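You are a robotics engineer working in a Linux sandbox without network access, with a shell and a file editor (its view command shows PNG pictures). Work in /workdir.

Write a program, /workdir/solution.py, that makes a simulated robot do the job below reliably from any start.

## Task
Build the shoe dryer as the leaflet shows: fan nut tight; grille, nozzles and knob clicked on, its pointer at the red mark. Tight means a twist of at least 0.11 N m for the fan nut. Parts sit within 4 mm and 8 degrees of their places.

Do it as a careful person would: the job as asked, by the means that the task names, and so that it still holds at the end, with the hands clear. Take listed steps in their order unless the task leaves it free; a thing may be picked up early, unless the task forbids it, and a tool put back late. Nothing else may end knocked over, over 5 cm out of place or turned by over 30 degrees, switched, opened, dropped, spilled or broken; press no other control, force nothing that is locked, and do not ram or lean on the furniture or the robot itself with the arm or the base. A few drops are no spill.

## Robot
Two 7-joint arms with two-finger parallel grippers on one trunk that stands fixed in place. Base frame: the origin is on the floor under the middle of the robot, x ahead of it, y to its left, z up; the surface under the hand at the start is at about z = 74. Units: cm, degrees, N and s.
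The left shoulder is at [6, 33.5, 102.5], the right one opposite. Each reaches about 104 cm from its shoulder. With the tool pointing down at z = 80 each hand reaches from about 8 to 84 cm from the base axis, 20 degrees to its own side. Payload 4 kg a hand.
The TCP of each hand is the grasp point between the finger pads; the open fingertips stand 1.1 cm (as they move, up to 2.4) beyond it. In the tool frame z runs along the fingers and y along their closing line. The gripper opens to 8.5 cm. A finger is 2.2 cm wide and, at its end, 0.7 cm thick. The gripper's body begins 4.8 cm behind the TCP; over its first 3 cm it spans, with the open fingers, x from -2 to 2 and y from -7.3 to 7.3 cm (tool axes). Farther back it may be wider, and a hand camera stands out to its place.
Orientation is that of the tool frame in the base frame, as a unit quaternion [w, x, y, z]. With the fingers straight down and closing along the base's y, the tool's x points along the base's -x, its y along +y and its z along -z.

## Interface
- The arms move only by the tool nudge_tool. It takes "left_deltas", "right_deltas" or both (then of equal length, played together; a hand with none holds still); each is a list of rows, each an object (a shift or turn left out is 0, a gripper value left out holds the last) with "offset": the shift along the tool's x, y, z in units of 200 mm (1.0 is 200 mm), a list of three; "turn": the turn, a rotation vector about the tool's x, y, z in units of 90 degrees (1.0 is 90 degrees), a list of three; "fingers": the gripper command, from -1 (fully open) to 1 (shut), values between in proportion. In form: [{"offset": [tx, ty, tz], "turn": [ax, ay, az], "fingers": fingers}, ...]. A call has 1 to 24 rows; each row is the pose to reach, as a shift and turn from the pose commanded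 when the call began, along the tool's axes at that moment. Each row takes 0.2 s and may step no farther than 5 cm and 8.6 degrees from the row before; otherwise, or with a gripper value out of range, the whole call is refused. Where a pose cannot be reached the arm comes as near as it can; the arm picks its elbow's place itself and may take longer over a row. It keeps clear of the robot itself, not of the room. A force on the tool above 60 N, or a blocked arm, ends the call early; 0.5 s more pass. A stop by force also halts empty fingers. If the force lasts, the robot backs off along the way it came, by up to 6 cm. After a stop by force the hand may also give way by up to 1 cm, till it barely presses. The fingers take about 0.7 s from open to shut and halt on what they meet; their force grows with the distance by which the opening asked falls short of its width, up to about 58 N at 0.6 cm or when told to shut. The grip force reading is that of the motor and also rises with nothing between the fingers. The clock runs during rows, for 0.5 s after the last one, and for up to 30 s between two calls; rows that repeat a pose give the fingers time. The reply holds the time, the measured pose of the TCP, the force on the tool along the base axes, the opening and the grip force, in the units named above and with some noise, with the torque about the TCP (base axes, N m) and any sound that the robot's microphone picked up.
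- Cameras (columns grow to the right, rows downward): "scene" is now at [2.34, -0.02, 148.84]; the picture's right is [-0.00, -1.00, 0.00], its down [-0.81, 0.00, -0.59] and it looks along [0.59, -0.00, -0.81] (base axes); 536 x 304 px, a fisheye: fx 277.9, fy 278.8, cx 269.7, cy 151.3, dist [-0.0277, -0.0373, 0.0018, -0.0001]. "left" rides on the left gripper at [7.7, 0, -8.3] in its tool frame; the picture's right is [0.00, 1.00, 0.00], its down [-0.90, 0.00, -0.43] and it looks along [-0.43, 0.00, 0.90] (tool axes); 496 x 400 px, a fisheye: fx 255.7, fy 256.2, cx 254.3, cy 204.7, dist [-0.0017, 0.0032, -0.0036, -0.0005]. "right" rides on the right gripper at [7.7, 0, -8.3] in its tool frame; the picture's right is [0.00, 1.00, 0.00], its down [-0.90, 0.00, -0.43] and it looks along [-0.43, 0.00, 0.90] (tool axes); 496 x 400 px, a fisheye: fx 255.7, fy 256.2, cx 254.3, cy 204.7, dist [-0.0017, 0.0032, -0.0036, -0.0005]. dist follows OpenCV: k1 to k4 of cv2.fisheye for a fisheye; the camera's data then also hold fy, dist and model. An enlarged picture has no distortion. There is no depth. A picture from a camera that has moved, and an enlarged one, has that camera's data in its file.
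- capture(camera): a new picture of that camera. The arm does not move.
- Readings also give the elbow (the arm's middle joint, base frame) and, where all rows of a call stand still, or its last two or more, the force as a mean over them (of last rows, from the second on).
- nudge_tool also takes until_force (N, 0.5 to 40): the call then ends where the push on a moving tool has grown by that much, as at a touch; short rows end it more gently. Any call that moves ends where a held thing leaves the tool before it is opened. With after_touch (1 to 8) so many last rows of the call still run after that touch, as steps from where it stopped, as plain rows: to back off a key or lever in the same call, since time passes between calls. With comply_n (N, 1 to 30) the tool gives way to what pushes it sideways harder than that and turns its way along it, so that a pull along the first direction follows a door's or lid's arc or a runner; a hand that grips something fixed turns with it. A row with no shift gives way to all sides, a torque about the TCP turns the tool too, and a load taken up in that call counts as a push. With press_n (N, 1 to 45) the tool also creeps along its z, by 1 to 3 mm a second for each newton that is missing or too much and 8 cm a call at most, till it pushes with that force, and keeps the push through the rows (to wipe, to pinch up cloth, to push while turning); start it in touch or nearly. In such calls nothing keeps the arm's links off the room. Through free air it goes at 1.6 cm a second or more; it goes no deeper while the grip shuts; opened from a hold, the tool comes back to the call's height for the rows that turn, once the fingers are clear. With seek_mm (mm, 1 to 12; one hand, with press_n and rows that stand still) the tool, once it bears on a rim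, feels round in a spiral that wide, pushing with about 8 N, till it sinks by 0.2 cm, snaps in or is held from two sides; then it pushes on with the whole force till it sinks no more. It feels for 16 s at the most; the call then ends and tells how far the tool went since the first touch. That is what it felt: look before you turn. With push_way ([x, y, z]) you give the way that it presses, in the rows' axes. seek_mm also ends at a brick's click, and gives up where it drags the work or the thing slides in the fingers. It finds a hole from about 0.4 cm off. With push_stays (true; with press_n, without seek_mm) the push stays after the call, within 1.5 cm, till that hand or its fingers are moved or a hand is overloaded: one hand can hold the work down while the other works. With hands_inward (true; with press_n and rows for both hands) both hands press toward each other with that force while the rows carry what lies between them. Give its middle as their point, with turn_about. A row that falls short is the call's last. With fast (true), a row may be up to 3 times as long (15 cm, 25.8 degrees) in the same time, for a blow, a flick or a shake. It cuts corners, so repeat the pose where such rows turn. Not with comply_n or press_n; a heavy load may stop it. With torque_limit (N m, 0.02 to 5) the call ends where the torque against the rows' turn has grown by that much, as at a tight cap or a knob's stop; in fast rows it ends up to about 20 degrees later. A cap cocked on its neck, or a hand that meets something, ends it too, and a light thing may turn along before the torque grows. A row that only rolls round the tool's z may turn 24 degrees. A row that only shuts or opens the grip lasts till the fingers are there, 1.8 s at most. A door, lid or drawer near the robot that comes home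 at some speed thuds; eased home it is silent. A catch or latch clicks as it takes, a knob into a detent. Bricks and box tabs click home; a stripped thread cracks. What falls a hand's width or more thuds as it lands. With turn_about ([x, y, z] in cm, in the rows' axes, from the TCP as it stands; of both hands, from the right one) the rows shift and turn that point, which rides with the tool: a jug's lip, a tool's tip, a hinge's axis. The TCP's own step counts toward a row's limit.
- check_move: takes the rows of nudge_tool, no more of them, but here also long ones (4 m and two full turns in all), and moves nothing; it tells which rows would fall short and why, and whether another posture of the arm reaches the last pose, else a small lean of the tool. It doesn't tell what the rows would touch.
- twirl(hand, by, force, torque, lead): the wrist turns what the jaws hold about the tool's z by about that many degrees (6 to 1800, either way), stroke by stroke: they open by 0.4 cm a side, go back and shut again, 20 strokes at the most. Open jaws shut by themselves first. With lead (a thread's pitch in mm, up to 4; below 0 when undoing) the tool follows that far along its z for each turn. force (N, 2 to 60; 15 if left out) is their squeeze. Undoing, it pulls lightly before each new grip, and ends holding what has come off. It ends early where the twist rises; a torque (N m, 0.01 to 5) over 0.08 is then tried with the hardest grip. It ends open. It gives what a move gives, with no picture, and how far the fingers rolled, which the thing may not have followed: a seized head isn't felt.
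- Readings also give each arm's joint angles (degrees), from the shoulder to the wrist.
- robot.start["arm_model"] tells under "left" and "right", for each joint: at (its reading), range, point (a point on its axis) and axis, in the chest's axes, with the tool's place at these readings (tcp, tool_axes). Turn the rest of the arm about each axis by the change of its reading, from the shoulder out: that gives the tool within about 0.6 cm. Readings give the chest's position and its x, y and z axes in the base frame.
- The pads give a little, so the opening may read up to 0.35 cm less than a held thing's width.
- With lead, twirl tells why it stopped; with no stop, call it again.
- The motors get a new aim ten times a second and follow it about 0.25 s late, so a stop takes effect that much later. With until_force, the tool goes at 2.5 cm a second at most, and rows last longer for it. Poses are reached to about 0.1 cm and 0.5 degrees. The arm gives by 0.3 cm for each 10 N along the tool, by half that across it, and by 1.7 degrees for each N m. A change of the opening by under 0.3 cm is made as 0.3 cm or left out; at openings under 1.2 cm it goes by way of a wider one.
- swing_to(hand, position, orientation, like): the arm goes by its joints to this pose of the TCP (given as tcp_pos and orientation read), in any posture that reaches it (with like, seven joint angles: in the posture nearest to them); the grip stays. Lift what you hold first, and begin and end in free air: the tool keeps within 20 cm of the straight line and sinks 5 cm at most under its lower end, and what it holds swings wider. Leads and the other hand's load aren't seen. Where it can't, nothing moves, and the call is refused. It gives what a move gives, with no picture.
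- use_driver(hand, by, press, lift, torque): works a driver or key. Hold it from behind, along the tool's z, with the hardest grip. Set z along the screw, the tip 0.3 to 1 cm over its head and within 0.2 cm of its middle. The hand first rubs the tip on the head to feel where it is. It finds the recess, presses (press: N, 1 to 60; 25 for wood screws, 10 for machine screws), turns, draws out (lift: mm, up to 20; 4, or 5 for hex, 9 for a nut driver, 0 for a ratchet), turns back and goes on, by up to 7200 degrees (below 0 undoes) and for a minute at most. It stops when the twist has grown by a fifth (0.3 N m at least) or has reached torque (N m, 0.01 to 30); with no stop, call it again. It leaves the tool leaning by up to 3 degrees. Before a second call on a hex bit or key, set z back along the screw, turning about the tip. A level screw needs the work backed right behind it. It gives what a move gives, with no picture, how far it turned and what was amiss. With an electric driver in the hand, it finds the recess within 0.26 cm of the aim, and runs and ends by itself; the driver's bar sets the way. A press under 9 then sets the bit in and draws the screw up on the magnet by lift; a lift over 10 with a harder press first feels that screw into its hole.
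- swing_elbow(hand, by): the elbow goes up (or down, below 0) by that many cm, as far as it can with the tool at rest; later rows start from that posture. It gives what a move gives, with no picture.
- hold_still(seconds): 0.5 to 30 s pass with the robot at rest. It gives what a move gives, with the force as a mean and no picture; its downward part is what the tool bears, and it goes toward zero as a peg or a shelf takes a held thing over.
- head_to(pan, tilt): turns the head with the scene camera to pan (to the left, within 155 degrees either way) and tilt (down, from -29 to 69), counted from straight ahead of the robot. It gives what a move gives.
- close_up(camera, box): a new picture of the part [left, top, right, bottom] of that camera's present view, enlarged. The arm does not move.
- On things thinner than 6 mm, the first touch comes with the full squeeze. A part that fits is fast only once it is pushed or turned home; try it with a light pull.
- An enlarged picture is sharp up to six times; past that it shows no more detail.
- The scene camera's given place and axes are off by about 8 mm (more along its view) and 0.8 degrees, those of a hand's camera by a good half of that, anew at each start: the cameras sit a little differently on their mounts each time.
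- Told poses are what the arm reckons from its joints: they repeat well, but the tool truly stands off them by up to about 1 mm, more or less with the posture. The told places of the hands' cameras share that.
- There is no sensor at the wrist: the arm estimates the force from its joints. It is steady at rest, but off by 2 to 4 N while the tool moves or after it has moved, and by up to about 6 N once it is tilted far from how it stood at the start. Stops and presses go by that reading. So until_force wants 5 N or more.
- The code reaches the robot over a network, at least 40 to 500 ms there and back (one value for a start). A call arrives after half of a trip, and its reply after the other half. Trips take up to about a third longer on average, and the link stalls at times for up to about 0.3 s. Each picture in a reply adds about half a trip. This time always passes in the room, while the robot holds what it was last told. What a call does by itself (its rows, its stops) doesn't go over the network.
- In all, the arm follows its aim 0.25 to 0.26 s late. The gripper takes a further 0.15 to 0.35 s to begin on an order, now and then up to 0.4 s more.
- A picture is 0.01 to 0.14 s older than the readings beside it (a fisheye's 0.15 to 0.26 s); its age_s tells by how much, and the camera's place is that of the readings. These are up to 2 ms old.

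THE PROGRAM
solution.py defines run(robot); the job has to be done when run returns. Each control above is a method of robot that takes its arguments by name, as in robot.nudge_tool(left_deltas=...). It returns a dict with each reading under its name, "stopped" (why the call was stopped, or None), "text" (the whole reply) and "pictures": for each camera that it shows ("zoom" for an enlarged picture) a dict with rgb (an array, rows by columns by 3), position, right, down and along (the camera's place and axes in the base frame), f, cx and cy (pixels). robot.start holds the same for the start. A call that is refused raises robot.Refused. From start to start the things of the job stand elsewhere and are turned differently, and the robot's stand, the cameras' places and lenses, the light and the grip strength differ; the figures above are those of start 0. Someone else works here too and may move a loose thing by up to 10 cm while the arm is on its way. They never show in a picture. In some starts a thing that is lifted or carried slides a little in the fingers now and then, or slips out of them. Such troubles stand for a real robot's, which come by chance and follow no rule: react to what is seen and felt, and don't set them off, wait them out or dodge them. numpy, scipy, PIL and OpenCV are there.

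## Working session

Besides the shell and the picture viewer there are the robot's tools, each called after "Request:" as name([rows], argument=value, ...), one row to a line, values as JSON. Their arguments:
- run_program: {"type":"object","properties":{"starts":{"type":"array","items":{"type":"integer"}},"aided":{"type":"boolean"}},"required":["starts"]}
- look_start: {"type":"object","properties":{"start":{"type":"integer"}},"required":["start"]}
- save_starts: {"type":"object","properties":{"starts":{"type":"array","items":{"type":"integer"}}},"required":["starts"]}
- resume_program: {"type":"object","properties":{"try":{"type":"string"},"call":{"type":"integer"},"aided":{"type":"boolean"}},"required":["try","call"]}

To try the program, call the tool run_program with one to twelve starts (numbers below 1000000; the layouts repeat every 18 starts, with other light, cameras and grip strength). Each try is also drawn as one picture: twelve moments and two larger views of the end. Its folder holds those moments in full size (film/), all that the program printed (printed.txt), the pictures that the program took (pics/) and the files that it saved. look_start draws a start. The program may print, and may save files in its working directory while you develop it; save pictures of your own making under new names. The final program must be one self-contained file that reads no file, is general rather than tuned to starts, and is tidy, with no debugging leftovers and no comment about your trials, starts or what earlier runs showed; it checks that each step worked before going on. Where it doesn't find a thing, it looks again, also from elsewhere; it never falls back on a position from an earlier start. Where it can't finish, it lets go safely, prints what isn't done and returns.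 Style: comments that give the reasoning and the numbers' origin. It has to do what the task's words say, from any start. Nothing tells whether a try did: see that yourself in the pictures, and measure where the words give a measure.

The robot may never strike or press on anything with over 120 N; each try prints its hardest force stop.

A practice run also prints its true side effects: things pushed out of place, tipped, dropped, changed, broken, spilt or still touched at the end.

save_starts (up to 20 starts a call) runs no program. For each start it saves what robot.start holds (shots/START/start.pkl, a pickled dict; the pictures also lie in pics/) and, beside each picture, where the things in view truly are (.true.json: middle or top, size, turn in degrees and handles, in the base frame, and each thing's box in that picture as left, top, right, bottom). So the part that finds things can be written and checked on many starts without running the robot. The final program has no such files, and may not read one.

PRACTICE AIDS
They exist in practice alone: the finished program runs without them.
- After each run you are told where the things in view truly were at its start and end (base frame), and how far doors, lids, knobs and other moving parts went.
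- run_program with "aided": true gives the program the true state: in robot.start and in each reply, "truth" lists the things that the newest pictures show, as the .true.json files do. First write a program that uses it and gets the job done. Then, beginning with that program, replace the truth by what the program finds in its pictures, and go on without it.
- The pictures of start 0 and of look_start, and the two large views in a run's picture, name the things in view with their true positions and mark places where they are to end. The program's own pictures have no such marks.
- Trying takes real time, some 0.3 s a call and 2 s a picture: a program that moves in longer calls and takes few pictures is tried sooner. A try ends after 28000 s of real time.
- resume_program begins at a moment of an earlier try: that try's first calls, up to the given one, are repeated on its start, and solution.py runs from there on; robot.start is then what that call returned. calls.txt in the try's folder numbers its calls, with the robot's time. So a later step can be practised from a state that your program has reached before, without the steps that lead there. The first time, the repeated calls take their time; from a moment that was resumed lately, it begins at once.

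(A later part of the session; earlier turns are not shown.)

```bash
cd /workdir; head -c 29000 dev/src/60_job.py
```

```text
# ---------------------------------------------------------------------------- the job

class Job:
    """Takes the steps in order; after any trouble it looks the bench over and goes on from there."""

    def __init__(self, robot):
        self.robot, readings = robot, dict(robot.start)
        self.arms = [Arm(robot, side, readings) for side in ("left", "right")]
        self.bench = None
        self.plan = None  # for the part last taken

    # ------------------------------------------------------------------------ moving

    def go(self, arm, goal, height=LOW):
        """Goes round all that is known, and over the given height in case something has been moved."""
        bench = self.bench
        room = laden_balls(arm.width, arm.load), bench.things(), bench.level(height)
        hubs = (arm.vantage(bench.dryer.pose.p, 35, roll) for roll in (0, 90, -90))
        for stops in ([arm.pose, goal], *([arm.pose, hub, goal] for hub in (*hubs, arm.park))):
            legs = [bench.route(arm, start, end, *room) for start, end in zip(stops, stops[1:])]
            if all(legs):
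                break
        else:
            raise Trouble(f"no clear way for the {arm.side} arm")
        reply = arm.follow(Pose.join(legs), 2.5 if arm.load else 4.5)
        if reply["stopped"] or length(arm.pose.p - goal.p) > 1.5:
            raise Trouble(f"the {arm.side} arm was held up")

    def park(self, arm):
        if length(arm.pose.p - arm.park.p) > 2:
            self.go(arm, arm.park, HIGH)
        if arm.twisted:
            arm.swing(arm.park)

    def travel(self, arm, goal, height=LOW):
        for other in self.arms:
            if other is not arm or arm.twisted and not arm.load:
                self.park(other)
        self.go(arm, goal, height)

    # ------------------------------------------------------------------------ looking

    def look_ahead(self):
        """Finds the dryer and the leaflet roughly, with the head; the table is at about 74."""
        for pan, tilt in ((0, 55), (20, 48), (-20, 48), (0, 65)):
            self.robot.head_to(pan=pan, tilt=tilt)
            near, wide = (View(self.robot.close_up(camera="scene", box=box)["pictures"]["zoom"], Pose(), (0, 0), np.empty((0, 4)))
                          for box in ([150, 50, 390, 250], [130, 20, 440, 270]))
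            rough = search(DRYER, [near], grid(np.array([55, 0, 74 - TABLE]), (20, 28), 0.8), spin(np.arange(0, 180, 4)), 0.8)[0]
            # Only the slot tells one end from the other; the dial is meant to face the user.
            poses = [rough.pose @ Pose(R=spin(angle)) for angle in (0, 180)]
            found = max((fit(DRYER, pose, [near], shifts(0.6, z=0.6, tilt=1, yaw=3)) for pose in poses), key=lambda f: f.score)
            if found.score > 0.45:
                card = search(LEAFLET, [wide], grid(np.array([80, 0, 74]), (25, 60), 1), spin(np.arange(-20, 21, 3)) @ lean(31),
                              1, resting=True)[0]
                dryer = Pose(found.pose.p, spin(heading(found.pose.R[:, 0]))).at_height(74 - TABLE)
                return Bench(dryer, [Thing(LEAFLET, card.pose)] if card.score > 0.3 else [])
        raise Trouble("the dryer is not to be seen")

    def overview(self, arm, out=0):
        """Pictures of the arm's half of the table, from over the tallest part; out widens the round."""
        views = []
        for x, y in ((-13, 14), (-13 - out, 38 + out), (7 + out, 38 + out), (7 + out, 14 - out)):
            target = self.bench.dryer.pose.p + (x, y * arm.sign, BOARD)
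            self.travel(arm, arm.vantage(target, 41), HIGH)
            views.append(arm.view())
        return views

    def tune_camera(self, arm, views):
        """Learns the camera's errors of place and colour from the dryer, seen from all round."""
        bench, close = self.bench, []
        for how in ((30, 135), (24, 45, 18, 90), (20, 0, 20), (24, -45, 18, -90), (30, -135)):
            self.travel(arm, arm.vantage(bench.dryer.pose.p, *how))
            close.append(arm.view())
        arm.mount, pose, miss = calibrate(close + views, bench.dryer.pose)
        if miss > 1:
            raise Trouble(f"the {arm.side} camera's pictures of the dryer disagree")
        bench.move_dryer(pose)
        plate = pose.outward(patch((-2, 0, 2), (-11, -9, 9, 11), [0]))
        arm.white = np.median(np.concatenate([sample(v.tint, v.project(plate)[None])[0][v.shows(plate)] for v in close]), axis=0)
        for view in views:
            view.tint -= np.float32(arm.white)

    def begin(self):
        for arm in self.arms:
            arm.grip(0)
            arm.swing(arm.park)
        self.bench, views = self.look_ahead(), []
        for arm in self.arms:
            own = self.overview(arm)
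            self.tune_camera(arm, own)
            views += own
        self.bench.find_dryer(views)
        self.follow_up(views, self.bench.find_standing(views))
        self.bench.find_bare(views)

    def survey(self, step):
        """Finds everything anew; a part that is wanted and not seen is sought in its place and farther out."""
        bench, views = self.bench, []
        for out in (0, 14):
            for arm in self.arms:
                arm.grip(0)
                views += self.overview(arm, out)
            bench.find_dryer(views)
            doubtful = bench.find_standing(views)
            if bench.missing()[step.kind] and not out:
                self.attempt(self.try_place, step)
            self.follow_up(views, doubtful)
            if not bench.missing()[step.kind]:
                break
        bench.find_bare(views)

    def follow_up(self, views, finds):
        """Looks from close by at whatever may be one of the parts that do not stand plainly on the board."""
        bench, tried = self.bench, []
        for leaning in (False, True):
            finds = finds + bench.find_fallen(views, leaning)
            for _ in range(3):
                fresh = [(kind, f) for kind, f in finds if not near(Thing(kind.shape, f.pose).middle, tried)]
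                for part in bench.admit(fresh, 0.45):
                    tried.append(part.middle)
                    closer = []
                    with suppress(Trouble):
                        closer = [(part.kind, self.examine(part))]
                    bench.loose.remove(part)
                    bench.admit(closer, 0.58)

    def examine(self, part):
        """Finds from three sides just how a part lies, and which way up."""
        bench, kind, views = self.bench, part.kind, []
        arm = min(self.arms, key=lambda arm: length(arm.shoulder - part.middle))
        for _ in range(3):
            self.travel(arm, bench.viewpoint(arm, part, views))
            views.append(arm.view(part.middle + patch(*[(-1, 1)] * 3) * (part.shape.size / 3 + 1.5)))
        step = np.clip(100 / kind.shape.size, 8, 20)
        low = np.r_[part.middle[:2], part.hull[:, 2].min()]
        places = np.concatenate([grid(low + z * UP, 2, 0.4) for z in np.arange(-1, 1.1, 0.4)])
        turns = directions(np.linspace(0, 180, int(180 / step) + 1), step)
        poses = [part.pose, search(kind.shape, views, places, turns, 0.4, kind.tint, 1, True)[0].pose]
        over = Pose(kind.shape.middle, lean(180)) @ Pose(-kind.shape.middle)
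        freedom = shifts(0.4, z=0.4, tilt=step / 2, yaw=step / 2)
        return max((bench.identify(kind, pose, views, freedom, bench.things(part)) for pose in poses + [p @ over for p in poses]),
                   key=lambda f: f.support * (1 - f.pose.tilt / 2000))

    # ------------------------------------------------------------------------ taking

    def pick(self, plan):
        """Takes a last look from over the part, grips it, and checks the width."""
        arm, part, bench, name = plan.arm, plan.part, self.bench, plan.part.kind.name
        arm.grip(plan.grip.opening)
        self.travel(arm, (part.pose @ plan.grasp).backed(7))
        freedom = shifts(0.8, z=0.03, yaw=5 * bool(part.kind.mark))
        found = fit(part.shape, part.pose, [arm.view(part.hull)], freedom, bench.things(part))
        if found.score < 0.4:
            bench.doubts.append(part.pose.p)
            raise Trouble(f"the {name} is not where it was seen")
        part.pose = found.pose
        tool = part.pose @ plan.grasp
        arm.move(tool.backed(6.5), rest=0)
        arm.feel(tool)
        short = tool.inward(arm.pose.p)
        if length(short) > 0.3:
            if near(arm.pose.p, bench.touches):  # a second time: no picture has shown what is there
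                bench.obstacles += [Thing(BUMP, Pose(tip)) for tip in arm.pose.outward(hand_balls(arm.width)[[0, 1, 13, 14], :3])]
            bench.touches.append(arm.pose.p)
            arm.move(tool.backed(7))
            raise Trouble(f"the fingers met something beside the {name}")
        arm.grip(0)
        if abs(arm.width - plan.grip.width + 0.1) > 0.4:
            bench.doubts.append(part.pose.p)
            arm.grip(plan.grip.opening)
            arm.move(tool.backed(7))
            raise Trouble(f"the fingers did not get the {name}")
        # The pads centre the part between them; only along them does the tool's own miss remain.
        arm.load = Thing(part.shape, Pose(-short * [1, 0, 1]) @ plan.grasp.inverse(), part.kind)
        self.plan, bench.loose = plan, [other for other in bench.loose if other is not part]

    def carry(self, plan, goal):
        """Lifts the part off its peg or out from between its neighbours, and brings it to the goal."""
        arm = plan.arm
        arm.move(arm.pose.raised(2), step=0.8, rest=0)
        self.travel(arm, goal @ arm.load.pose.inverse())
        if arm.width < plan.grip.width - 0.7:
            arm.load = None
            raise Trouble(f"the {plan.part.kind.name} slipped out of the fingers")

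    def see_load(self, plan, view):
        """A held part can slide along the fingers and tip between them; this finds out how it sits."""
        arm, kind = plan.arm, plan.part.kind
        tool = arm.pose
        freedom = shifts(0.12, 0.03, 0.7) @ np.kron(np.eye(2), tool.R.T)
        freedom = np.r_[freedom, [np.r_[0, 0, 0, 6 * tool.R[:, 1]]]]
        if kind is KNOB:
            freedom = np.r_[freedom, shifts(0, yaw=4)]
        found = fit(kind.shape, tool @ arm.load.pose, [view], freedom, pivot=plan.grip.height * UP)
        if found.score > 0.35:
            arm.load.pose = tool.inverse() @ found.pose
        return arm.held

    def let_go(self, plan):
        arm, part = plan.arm, plan.arm.held
        arm.grip(min(plan.grip.width + 1, 8.5))
        arm.load = None
        arm.move(arm.pose.backed(7), step=1.5)
        return part

    def set_down(self, plan, goal):
        """Leaves the held part standing or lying at the goal."""
        arm = plan.arm
        self.carry(plan, goal.raised(3.5))
        self.see_load(plan, arm.view(arm.held.hull))
        tool = goal @ arm.load.pose.inverse()
        arm.move(tool.raised(2), step=1)
        arm.feel(tool.raised(-0.5), force=6)
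        self.bench.loose.append(self.let_go(plan))

    # ------------------------------------------------------------------------ fitting

    def aim(self, plan, step):
        """Sees the held part and its place in one picture, so that the camera's errors cancel."""
        arm, bench = plan.arm, self.bench
        spun = bench.seat(step).inverse() @ plan.goal
        view = arm.view(np.r_[arm.held.hull, bench.seat(step).at_height(bench.level(0)).outward(patch((-7, 7), (-7, 7), [0]))])
        part = self.see_load(plan, view)
        found = fit(DRYER, bench.dryer.pose, [view], shifts(0.4, yaw=0.3), [part, *bench.things(bench.dryer)], step.pose.p)
        if found.score < 0.33:
            raise Trouble("the dryer is not where it was seen")
        bench.move_dryer(found.pose)
        seat = bench.seat(step)
        for below, pipe in bench.built.items():
            if below.at == step.at and below.kind in PIPES:  # a pipe has some play in its socket
                found = fit(pipe.shape, pipe.pose, [view], shifts(0.05, tilt=1), [part, *bench.things(pipe)], np.zeros(3))
                seat = Pose(found.pose.p + found.pose.axis * (step.rim - below.seat), seat.R).at_height(seat.p[2])
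        tool = seat @ Pose(R=spun.R) @ arm.load.pose.inverse()
        if step.fall and bench.gaps(tool.raised(step.fall), hand_balls(arm.width), [bench.dryer], -np.inf).min() < -0.05:
            raise Trouble(f"the {step.kind.name} has slid too deep between the fingers")
        return tool

    def insert(self, arm, step, tool):
        """Puts the held part into its place, and tells whether it is home; tool is the pose that would seat it."""
        def proud():
            return arm.pose.p[2] - tool.p[2]

        arm.move(tool.raised(step.depth + 0.7), step=1)
        clicked = heard_click(arm.feel(tool.raised(step.fall - 0.5)))
        if step.kind is NUT:
            arm.call("twirl", hand=arm.side, by=90, force=30, torque=0.05, lead=1.25)  # so that the thread has it
            return False
        if proud() > (step.fall or step.depth - 0.25):
            clicked |= heard_click(arm.nudge([{}] * 2, press_n=10, seek_mm=4, push_way=list(-arm.pose.R[2])))
        if step.push and not clicked:
            clicked = arm.lean_on(step.push, tool.p[2] - 0.6)
        if proud() > (step.fall + 0.1 if step.fall else step.depth - 0.12):
            raise Trouble(f"the {step.kind.name} does not go in")
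        return clicked or not step.clicks and (not step.push or abs(proud()) < 0.3)

    def inspect(self, plan, step):
        """The part as a picture shows it in its place or on the way in, or None."""
        bench, kind = self.bench, step.kind
        poses = Pose(bench.seat(step).p, plan.goal.R).raised(np.arange(0, 1 if step.fall else step.depth, 1.1))
        view = plan.arm.view(poses.outward(kind.shape.hull).reshape(-1, 3))
        freedom = shifts(0.1, z=0.6, tilt=1.0 * (kind in PIPES))
        found = max((bench.identify(kind, pose, [view], freedom, bench.things()) for pose in poses), key=lambda f: f.score)
        return Thing(kind.shape, found.pose, kind) if found.score > 0.52 else None

    def turn_home(self, plan, step):
        """With a new, central grip: runs the nut down its 1.25 mm thread, or turns the knob to the mark."""
        arm = plan.arm
        self.pick(plan)
        if step.kind is KNOB:
            goal = Pose(plan.part.pose.p, self.bench.seat(step).R)
            arm.move(goal @ arm.load.pose.inverse(), torque_limit=0.3)
            tight = True
        else:  # 0.15 N m is a third over what is asked; the thread takes about six turns
            tight = any("rose" in arm.call("twirl", hand=arm.side, by=1800, force=30, torque=0.15, lead=1.25)["text"]
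                        for _ in range(6))
        self.let_go(plan)
        if not tight:
            raise Trouble("the nut does not come tight")

    def press(self, arm, step, hard):
        """Pushes on the part's top with the fingertips, which can't slide as a grip does; gives how proud it feels."""
        opening, R = step.kind.straddle, arm.pose.R
        arm.grip(opening)
        corner = np.array([-np.sign(R[2, 0]) * (abs(R[2, 0]) > 0.08), 0, tip_reach(opening)])  # the tips' lowest
        home = Pose(self.bench.seat(step).p + step.kind.shape.hull[:, 2].max() * UP - R @ corner, R)
        arm.move(home.raised(step.depth + 1))
        clicked = heard_click(arm.feel(home.raised(-0.9)))
        if hard and not clicked:
            clicked = arm.lean_on(50, home.p[2] - 0.6)  # push fits take up to 45 N
        proud = 0 if clicked else arm.pose.p[2] - home.p[2]
        arm.move(arm.pose.backed(7), step=1.5)
        return proud

    def secure(self, plan, step, home):
        """Checks, by sight and touch, a part that was let go in its place, and brings it home if it isn't."""
        arm, bench = plan.arm, self.bench
        part, proud = self.inspect(plan, step), 0
        if part and (step.kind is NUT or bench.pointer_is_off(part)):
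            self.turn_home(replace(plan, part=part), step)
            part = self.inspect(plan, step)
        if not (home and bench.looks_home(part, step)):
            proud = self.press(arm, step, hard=part and step.push)
            part = self.inspect(plan, step)
        if bench.looks_home(part, step) and (abs(proud) < 0.35 or step.fall):
            bench.built[step] = part
        elif part and proud > -0.5:
            bench.loose.append(part)  # it is to be lifted out and fitted anew

    def try_place(self, step):
        """A part may have been left in its place unfinished, or have fallen into it."""
        part = Thing(step.kind.shape, self.bench.seat(step).raised(step.fall), step.kind)
        plan = self.bench.best(self.bench.fittings(self.arms, part, step))
        if plan:
            self.travel(plan.arm, (plan.goal @ plan.grasp).backed(7), HIGH)
            self.secure(plan, step, home=step.kind is STRAINER)

    def install(self, plan, step):
        self.pick(plan)
        self.carry(plan, plan.goal.raised(7))  # from here the camera sees past the part into its place
        home = self.insert(plan.arm, step, self.aim(plan, step))
        self.bench.entered.add(step)
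        self.let_go(plan)
        self.secure(plan, step, home)
        if step not in self.bench.built:
            raise Trouble(f"the {step.kind.name} is not home")

    # ------------------------------------------------------------------------ the order of work

    def advance(self, step):
        """Does the step, or stands a part up for it."""
        bench, kind = self.bench, step.kind
        parts = [part for part in bench.loose if part.kind is kind]
        if not parts:
            raise Trouble(f"no {kind.name} is to be seen")
        if step in bench.entered and bench.missing()[kind]:
            raise Trouble(f"a {kind.name} may be stuck in its place")
        for part in parts:
            if bench.stands(part.pose):
                part.pose = part.pose.at_height(bench.level(BOARD))
        plan = bench.best(plan for part in parts if part.pose.tilt < 40 for plan in bench.fittings(self.arms, part, step))
        if plan:
            return self.install(plan, step)
        plan = bench.best(plan for part in parts for plan in bench.rightings(self.arms, part))
        if not plan:
            raise Trouble(f"no {kind.name} can be gripped")
        self.pick(plan)
        self.set_down(plan, plan.goal)

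    def recover(self):
        """Puts a part that is still held back where it was taken, or else straight down; lets what fell come to rest."""
        for arm in self.arms:
            if arm.load:
                with suppress(Trouble):
                    self.set_down(self.plan, self.plan.part.pose)
            if arm.load:
                with suppress(Trouble):
                    arm.feel(arm.pose.raised(self.bench.level(TABLE) - arm.held.hull[:, 2].min()), force=6)
                    self.let_go(self.plan)
        self.robot.hold_still(seconds=3)

    def attempt(self, action, *arguments):
        """Tells whether the action went through; if not, the hands are made free."""
        try:
            action(*arguments)
        except Trouble as trouble:
            print(f"Trouble: {trouble}.")
            self.recover()
            return False
        return True

    def work(self):
        if not any(self.attempt(self.begin) for _ in range(3)):
            return
        for step in STEPS:
            known = True  # whether the bench is as it was last seen
            for _ in range(8):
                known = known or self.attempt(self.survey, step)
                if known and step not in self.bench.built:
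                    known = self.attempt(self.advance, step)
                if step in self.bench.built:
                    break
            else:
                return


def run(robot):
    job = Job(robot)
    job.work()
    for arm in job.arms if job.bench else ():
        job.attempt(job.park, arm)
    left = [step.kind.name for step in STEPS if not job.bench or step not in job.bench.built]
    print(f"Not fitted: {', '.join(left)}." if left else "The shoe dryer is built.")
```

```bash
cd /workdir; cat dev/hooks.py; cat dev/lib.py; cat dev/lg.sh; cat dev/t_plan.py; cat dev/t_find.py; ls dev runs runs/017_start0 | head -150
```

```text
# ======== development hooks (never in the final file)
import pickle,sys,traceback,time as _time
_CAP=2200
_log=open('log.txt','w');_S={'truth':[],'clock':0,'rec':[],'n':0,'npic':0}
_NM={'fan wheel':'fan wheel','fan nut':'fan nut','filter':'dust filter','grille':'fan grille','knob':'timer knob','cartridge':'scent cartridge','strainer':'lint strainer','short pipe':'short air pipe','long pipe':'long air pipe','blue nozzle':'blue shoe nozzle','orange nozzle':'orange shoe nozzle'}
def L(*a): print(f"[{_S['n']} {_S['clock']:.0f}s]",*a,file=_log,flush=True)
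def _r(v,k=2): return np.round(v,k).tolist()
def _true(kind,pose):
    m=pose.outward(kind.shape.middle[None])[0]
    c=[t for t in _S['truth'] if t['name']==_NM[kind.name]]
    if not c: return ''
    t=min(c,key=lambda t:length(m-t['centre']))
    return f"err{_r(m-t['centre'])} truetilt {t['tilt']}"+(f" dyaw {wrap(heading(pose.R[:,0])-t['yaw']-90):.0f}" if kind.mark else '')
class _Rec:
    def __init__(s,robot): s.r=robot;s.start=robot.start;s.Refused=robot.Refused
    def __getattr__(s,name):
        def f(**k):
            try: rep=getattr(s.r,name)(**k)
            except s.r.Refused as e:
                _S['rec'].append((name,k,str(e)));L('REFUSED',name,e);raise
            _S['n']+=1;_S['clock']=rep.get('clock',_S['clock'])
            if _S['clock']>_CAP: raise RuntimeError('time cap')
            if rep.get('truth'): _S['truth']=rep['truth']
            q=dict(rep);q['pictures']={c:{x:y for x,y in p.items() if x!='rgb'} for c,p in (rep.get('pictures') or {}).items()}
            _S['rec'].append((name,k,q))
            extra=[l for l in rep['text'].split('\n') if l.startswith(('heard','stopped','seek','felt','fingers rolled','press'))]
            if rep['stopped'] or extra:
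                side=k.get('hand') or ('left' if 'left_deltas' in k else 'right')
                L('   ',name,{x:y for x,y in k.items() if 'deltas' not in x and x!='push_way'},'z',rep[side+'_tcp_pos'][2],'F',rep[side+'_contact_force'],' / '.join(x[:110] for x in extra) or rep['stopped'])
            return rep
        return f
_KS={s.kind.shape:s.kind for s in STEPS}
_fit=fit
def fit(shape,pose,views,freedom,others=(),pivot=None):
    f=_fit(shape,pose,views,freedom,others,pivot);who=sys._getframe(1).f_code.co_name
    if who in('pick','see_load','aim','refined') or who=='identify' and len(views)<5:
        k=_KS.get(shape)
        L('  fit',who,k.name if k else 'dryer',f'score {f.score:.2f} shown {f.shown:.2f} n {f.count} moved',_r(f.pose.p-pose.p),_r(turn_vector(f.pose.R@pose.R.T),1),_true(k,f.pose) if k else _r(f.pose.p))
    return f
def _wrap(cls,name,before=None,after=None):
    g=getattr(cls,name)
    def f(*a,**k):
        if before: before(*a,**k)
        try: r=g(*a,**k)
        except Trouble as e:
            if name in('advance','begin','survey','try_place','set_down'): L('TROUBLE',type(e).__name__,e,[x.name for x in traceback.extract_tb(e.__traceback__) if x.name!='f'])
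            raise
        if after: after(r,*a,**k)
        return r
    setattr(cls,name,f)
_wrap(Job,'survey');_wrap(Job,'begin')
_wrap(Job,'advance',lambda j,s:L('== step',STEPS.index(s),s.kind.name))
_wrap(Job,'pick',lambda j,p:L(' plan',p.arm.side,f'tilt {180-p.grasp.tilt:.0f} merit {p.merit:.1f} from',_r(p.part.pose.p,1),f'ptilt {p.part.pose.tilt:.0f} to',_r(p.goal.p,1)),lambda r,j,p:L('  gripped',p.arm.width))
_wrap(Job,'insert',None,lambda r,j,a,s,t:L(f'  inserted gap {a.pose.p[2]-t.p[2]:.2f} xy',_r((a.pose.p-t.p)[:2]),'home',r))
_wrap(Arm,'lean_on',None,lambda r,a,fo,fl:L(f'  leaned gap {a.pose.p[2]-fl-.6:.2f} click',r,'lastF',_S['rec'][-2][2][a.side+'_contact_force']))
_wrap(Job,'inspect',None,lambda r,j,p,s:L('  inspect',f'proud {r.middle[2]-j.bench.level(s.seat)-r.shape.middle[2]:.2f}' if r else None))
_wrap(Job,'press',None,lambda r,j,a,s,hard:L(f'  pressed proud {r:.2f}'))
_wrap(Arm,'swing',lambda a,g:L(' swing',a.side,a.read('joint angles')))
_wrap(Job,'try_place',lambda j,s:L(' try_place'))
_wrap(Job,'set_down',lambda j,p,g:L(' set_down at',_r(g.p,1),f'tilt {g.tilt:.0f}'))
_wrap(Job,'examine',lambda j,p:L(' examine',p.kind.name,_r(p.middle,1),f'tilt {p.pose.tilt:.0f}'),lambda r,j,p:L(' examined',_r(Thing(p.shape,r.pose).middle,1),f'score {r.score:.2f} tilt {r.pose.tilt:.0f}',_true(p.kind,r.pose)))
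_wrap(Job,'follow_up',None,lambda r,j,v,d:_sv(j.bench))
_sv=(lambda b:L('survey: missing',[k.name for k in b.missing()],'dryer',_r(b.dryer.pose.p),_r(heading(b.dryer.pose.R[:,0])),'odd',[(p.kind.name,_r(p.middle,1),round(float(p.pose.tilt)),_true(p.kind,p.pose)) for p in b.loose if p.pose.tilt>1 or abs(p.pose.p[2]-b.level(BOARD))>.4]))
_run=run
def run(robot):
    t=_time.time()
    try: _run(_Rec(robot))
    except Exception:
        L(traceback.format_exc());print(traceback.format_exc()[-400:])
    L('end real',round(_time.time()-t))
    st=dict(robot.start);st['pictures']={c:{x:y for x,y in p.items() if x!='rgb'} for c,p in st['pictures'].items()}
    pickle.dump((st,_S['rec']),open('rec.pkl','wb'))
import glob,pickle,json,time,os
_src=''.join(open(f).read() for f in sorted(glob.glob('/workdir/dev/src/*.py')))
open('/tmp/all_src.py','w').write(_src)
import sys;sys.path.insert(0,'/tmp')
import importlib,all_src
globals().update({k:v for k,v in vars(all_src).items() if not k.startswith('__')})
def load(f): return pickle.load(open(f,'rb'))
def mkview(pic,mount=Pose(),white=(0,0)):
    if 'tool' in pic: tool=Pose(*pic['tool']);w=pic['width']
    elif 'tcp' in pic: tool=Pose(pic['tcp'],pic['R']);w=8.5
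    else: tool=None
    if tool is None: balls=np.zeros((0,4))
    else:
        b=hand_balls(w)[:-4];balls=np.c_[tool.outward(b[:,:3]),b[:,3]]
    v=View(pic,mount,white,balls);v.rgb=pic['rgb'];return v
def draw(view,items,scale=1,crop=None):
    im=cv2.resize(view.rgb,None,fx=scale,fy=scale,interpolation=cv2.INTER_CUBIC)
    for shape,pose,*col in items:
        pts,_,_=visible_edges(shape,pose,view,())
        for u in view.project(pose.outward(pts)):
            u=(u+0.5)*scale-0.5
            cv2.circle(im,(int(u[0]*16),int(u[1]*16)),12,col[0] if col else (255,0,0),-1,cv2.LINE_AA,4)
    return im
def sheet(ims,cols,out='/tmp/m.png',size=None):
    if size: ims=[cv2.resize(i,(size,size),interpolation=cv2.INTER_AREA) for i in ims]
    ims=list(ims)+[np.zeros_like(ims[0])]*(-len(ims)%cols)
    cv2.imwrite(out,np.vstack([np.hstack(ims[k:k+cols]) for k in range(0,len(ims),cols)])[...,::-1])
TN={'fan wheel':'fan','fan nut':'nut','dust filter':'filter','fan grille':'grille','timer knob':'knob','scent cartridge':'cart','lint strainer':'strainer','short air pipe':'short','long air pipe':'long','blue shoe nozzle':'blue','orange shoe nozzle':'orange'}
def survey_data(s):
    C=load('/workdir/dev/cal.pkl');d=load(f'/workdir/runs/013_start{s}/data.pkl');V=[]
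    for side in('left','right'):
        c=C[s,side];b=Pose(*c[2:]);m=Pose(*c[:2]);w=[]
        for k in range(5):
            v=mkview(d[f'{side}_cal{k}'],m);P=b.outward(np.array([[x,y,0] for x in(-2,0,2) for y in(-11,-9,9,11)]));P=P[v.shows(P)]
            w+=list(sample(v.tint,v.project(P)[None])[0])
        w=np.median(w,0);V+=[mkview(d[f'{side}_sur{k}'],m,w) for k in range(4)]
    T={}
    for k,p in d.items():
        if isinstance(p,dict) and p.get('truth'):
            for t in p['truth']: T[t['name'],tuple(t['centre'])]=t
    return d,V,b,list(T.values())
def run_pics(d):
    """call number -> picture dict (with rgb, tool pose, width, truth) of a run folder"""
    st,rec=load(d+'/rec.pkl');files=sorted(glob.glob(d+'/pics/*_zoom.png'),key=lambda f:int(os.path.basename(f).split('_')[0]))
    out={};n=0;k=0;R=dict(st)
    for name,kw,r in rec:
        if isinstance(r,str): continue
        n+=1;R.update(r)
        if name=='close_up':
            p=dict(r['pictures']['zoom']);p['file']=files[k];k+=1;s=kw['camera'];p['side']=s;p['truth']=r.get('truth')
            if s!='scene':
                w,x,y,z=R[s+'_orientation'];p['tool']=(np.array(R[s+'_tcp_pos']),Rotation.from_quat([x,y,z,w]).as_matrix());p['width']=R[s+'_grip_width']
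            out[n]=p
    return out
def rgb(p):
    p['rgb']=cv2.imread(p['file'])[...,::-1].copy();return p
def run_cal(d):
    """mount and white of each hand camera in a run, and the dryer's pose"""
    f=d+'/cal.pkl'
    if not os.path.exists(f):
        P=run_pics(d);out={}
        import re
        b=Pose(eval(re.search(r'dryer (\[.*?\])',[l for l in open(d+'/log.txt') if 'survey:' in l][0])[1]))
        for s in('left','right'):
            V=[mkview(rgb(p)) for p in [p for p in P.values() if p['side']==s][:9]]
            m,pose,miss=calibrate(V[4:]+V[:4],b);pl=pose.outward(patch((-2,0,2),(-11,-9,9,11),[0]))
            w=np.median(np.concatenate([sample(v.tint,v.project(pl)[None])[0][v.shows(pl)] for v in V[4:]]),axis=0)
            out[s]=(np.array(m.p),np.array(m.R),w);out['dryer']=(np.array(pose.p),np.array(pose.R))
        pickle.dump(out,open(f,'wb'))
    return load(f)
def run_view(P,C,n):
    p=P[n];c=C[p['side']];return mkview(rgb(dict(p)),Pose(c[0],c[1]),c[2])
def log_calls(d,pat):
    import re
    return [int(l[1:].split()[0]) for l in open(d+'/log.txt') if re.search(pat,l)]
#!/bin/bash
# lg.sh run from to : compact log between call numbers
awk -v a=$2 -v b=$3 '{n=substr($1,2)+0} n>=a&&n<=b' /workdir/runs/$1/log.txt | sed 's/stopped in row [0-9]* ([a-z]* hand): //; s/the force on the tool changed by as much as was asked.*/touch/; s/nudge_tool //; s/ \[-\?0.0, -\?0.0, -\?0.0\]//; s/the commanded pose.*//' | cut -c1-${4:-190}
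import sys;sys.path.insert(0,'/workdir/dev')
from lib import *
KINDS={s.kind.name:s.kind for s in STEPS}
st=load('/workdir/shots/0/start.pkl')
for s in map(int,sys.argv[1:]):
    bp,bR,L,bare=load(f'/tmp/bench{s}.pkl');t=time.time()
    B=Bench(Pose(bp,bR),[Thing(LEAFLET,Pose(bp+[18,-30,TABLE],lean(31)))]);B.bare=bare if bare.shape[1]==4 else np.c_[bare,np.full(len(bare),3.)]
    B.loose=[Thing(KINDS[n].shape,Pose(p,R),KINDS[n]) for n,p,R in L]
    arms=[Arm(None,x,dict(st)) for x in('left','right')];at={a:a.park for a in arms};o=[]
    for step in STEPS:
      for _ in range(3):
        parts=[p for p in B.loose if p.kind is step.kind]
        for p in parts:
            if p.pose.tilt<1: p.pose=p.pose.at_height(B.level(BOARD))
        seats=lambda grip,tilt:B.seat(step).raised(step.fall)@Pose(R=spin(np.array(grip.yaws)-grip.yaws[0]))
        P=B.best(pl for p in parts if p.pose.tilt<40 for pl in B.fittings(arms,p,step));r=P is None
        if r: P=B.best(pl for p in parts for pl in B.rightings(arms,p))
        if not P: o.append(step.kind.name+' NONE');break
        a=P.arm;g=P.part.pose@P.grasp;e=P.goal@P.grasp
        w=B.route(a,at[a],g.backed(7),laden_balls(P.grip.opening),B.things(),B.level(LOW))
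        w2=B.route(a,g.raised(2),(P.goal.raised(7) if not r else P.goal.raised(3.5))@P.grasp,laden_balls(P.grip.width,Thing(P.part.shape,P.grasp.inverse())),B.things(P.part),B.level(LOW))
        at[a]=e.backed(7)
        w3=B.route(a,at[a],a.park,laden_balls(3),B.things(),B.level(HIGH))
        o.append(f"{'RIGHT ' if r else ''}{step.kind.name[:4]}:{a.side[0]}{180-P.grasp.tilt:.0f}({a.posture(g)[1][6]:.0f},{a.posture(e)[1][6]:.0f})m{P.merit:.0f}"+('' if w else ' NOWAY1')+('' if w2 else ' NOWAY2')+('' if w3 else ' NOWAY3'))
        P.part.pose=P.goal.raised(-step.fall*(not r))
        if not r: B.loose.remove(P.part);B.built[step]=P.part;break
    print(s,f'{time.time()-t:.0f}s',' '.join(o))
import sys;sys.path.insert(0,'/workdir/dev')
from lib import *
NM={'fan wheel':'fan wheel','fan nut':'fan nut','dust filter':'filter','fan grille':'grille','timer knob':'knob','scent cartridge':'cartridge','lint strainer':'strainer','short air pipe':'short pipe','long air pipe':'long pipe','blue shoe nozzle':'blue nozzle','orange shoe nozzle':'orange nozzle'}
_ad=Bench.admit
def admit(self,finds,least):
    new=_ad(self,finds,least)
    for k,f in finds:
        for p in new:
            if p.pose is f.pose: p.score=f.score
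    self.rej=getattr(self,'rej',[])+[(round(f.score,2),k.name) for k,f in finds if not any(Thing(k.shape,f.pose).overlaps(t) or t.overlaps(Thing(k.shape,f.pose)) for t in self.things())]
    return new
Bench.admit=admit
for s in map(int,sys.argv[1:]):
    d,V,b,T=survey_data(s);t=time.time()
    B=Bench(b,[]);D=B.find_standing(V);m=[k.name for k in B.missing()];rej=sorted(B.rej)[::-1][:3];B.admit(D+B.find_fallen(V,False),.45);B.find_bare(V)
    o=[]
    for p in B.loose:
        c=[x for x in T if NM[x['name']]==p.kind.name]
        x=min(c,key=lambda x:length(p.middle-x['centre'])) if c else None
        e=length((p.middle-x['centre'])[:2]) if x else 0
        if e>.35 or p.score<.6 or p.pose.tilt>1: o.append(f"{p.kind.name[:5]} {p.score:.2f}"+(f"[{e:.2f}]" if e<1 else f"{p.middle.round(1)}")+(f" tilt{p.pose.tilt:.0f}" if p.pose.tilt>1 else ''))
    print(s,f'{time.time()-t:.0f}s','not standing',m,'rej',[(float(a),b) for a,b in rej],'missing',[k.name for k in B.missing()],'|',', '.join(o))
    pickle.dump((b.p,b.R,[(p.kind.name,p.pose.p,p.pose.R) for p in B.loose],B.bare),open(f'/tmp/bench{s}.pkl','wb'))
dev:
aid_head.py
aid_run.py
base.py
cal.pkl
cal0.py
calls.py
corr0_left.npy
corr0_right.npy
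geo.py
hooks.py
lg.sh
lib.py
mk.sh
mont.py
probe1.py
prof.py
show.sh
src
src_014
t1.py
t_cal.py
t_find.py
t_plan.py
t_sur.py
tune.py
tune2.py

runs:
002_start1
003_start0
004_start0
005_start0
006_start0
007_start0
008_start0
009_start0
010_start1
010_start2
010_start3
010_start4
010_start6
010_start7
011_start6
012_start6
013_start10
013_start11
013_start12
013_start13
013_start14
013_start16
013_start2
013_start3
013_start5
013_start6
013_start7
013_start8
014_start0
014_start12
014_start13
014_start2
014_start3
014_start7
015_start1
015_start12
015_start13
015_start14
015_start17
015_start4
015_start7
015_start9
016_start4
016_start7
017_start0
017_start1
017_start11
017_start12
017_start13
017_start15
017_start17
017_start3
017_start5
017_start7
017_start8
017_start9

runs/017_start0:
calls.txt
film
film.png
log.txt
pics
printed.txt
rec.pkl
solution.py
```

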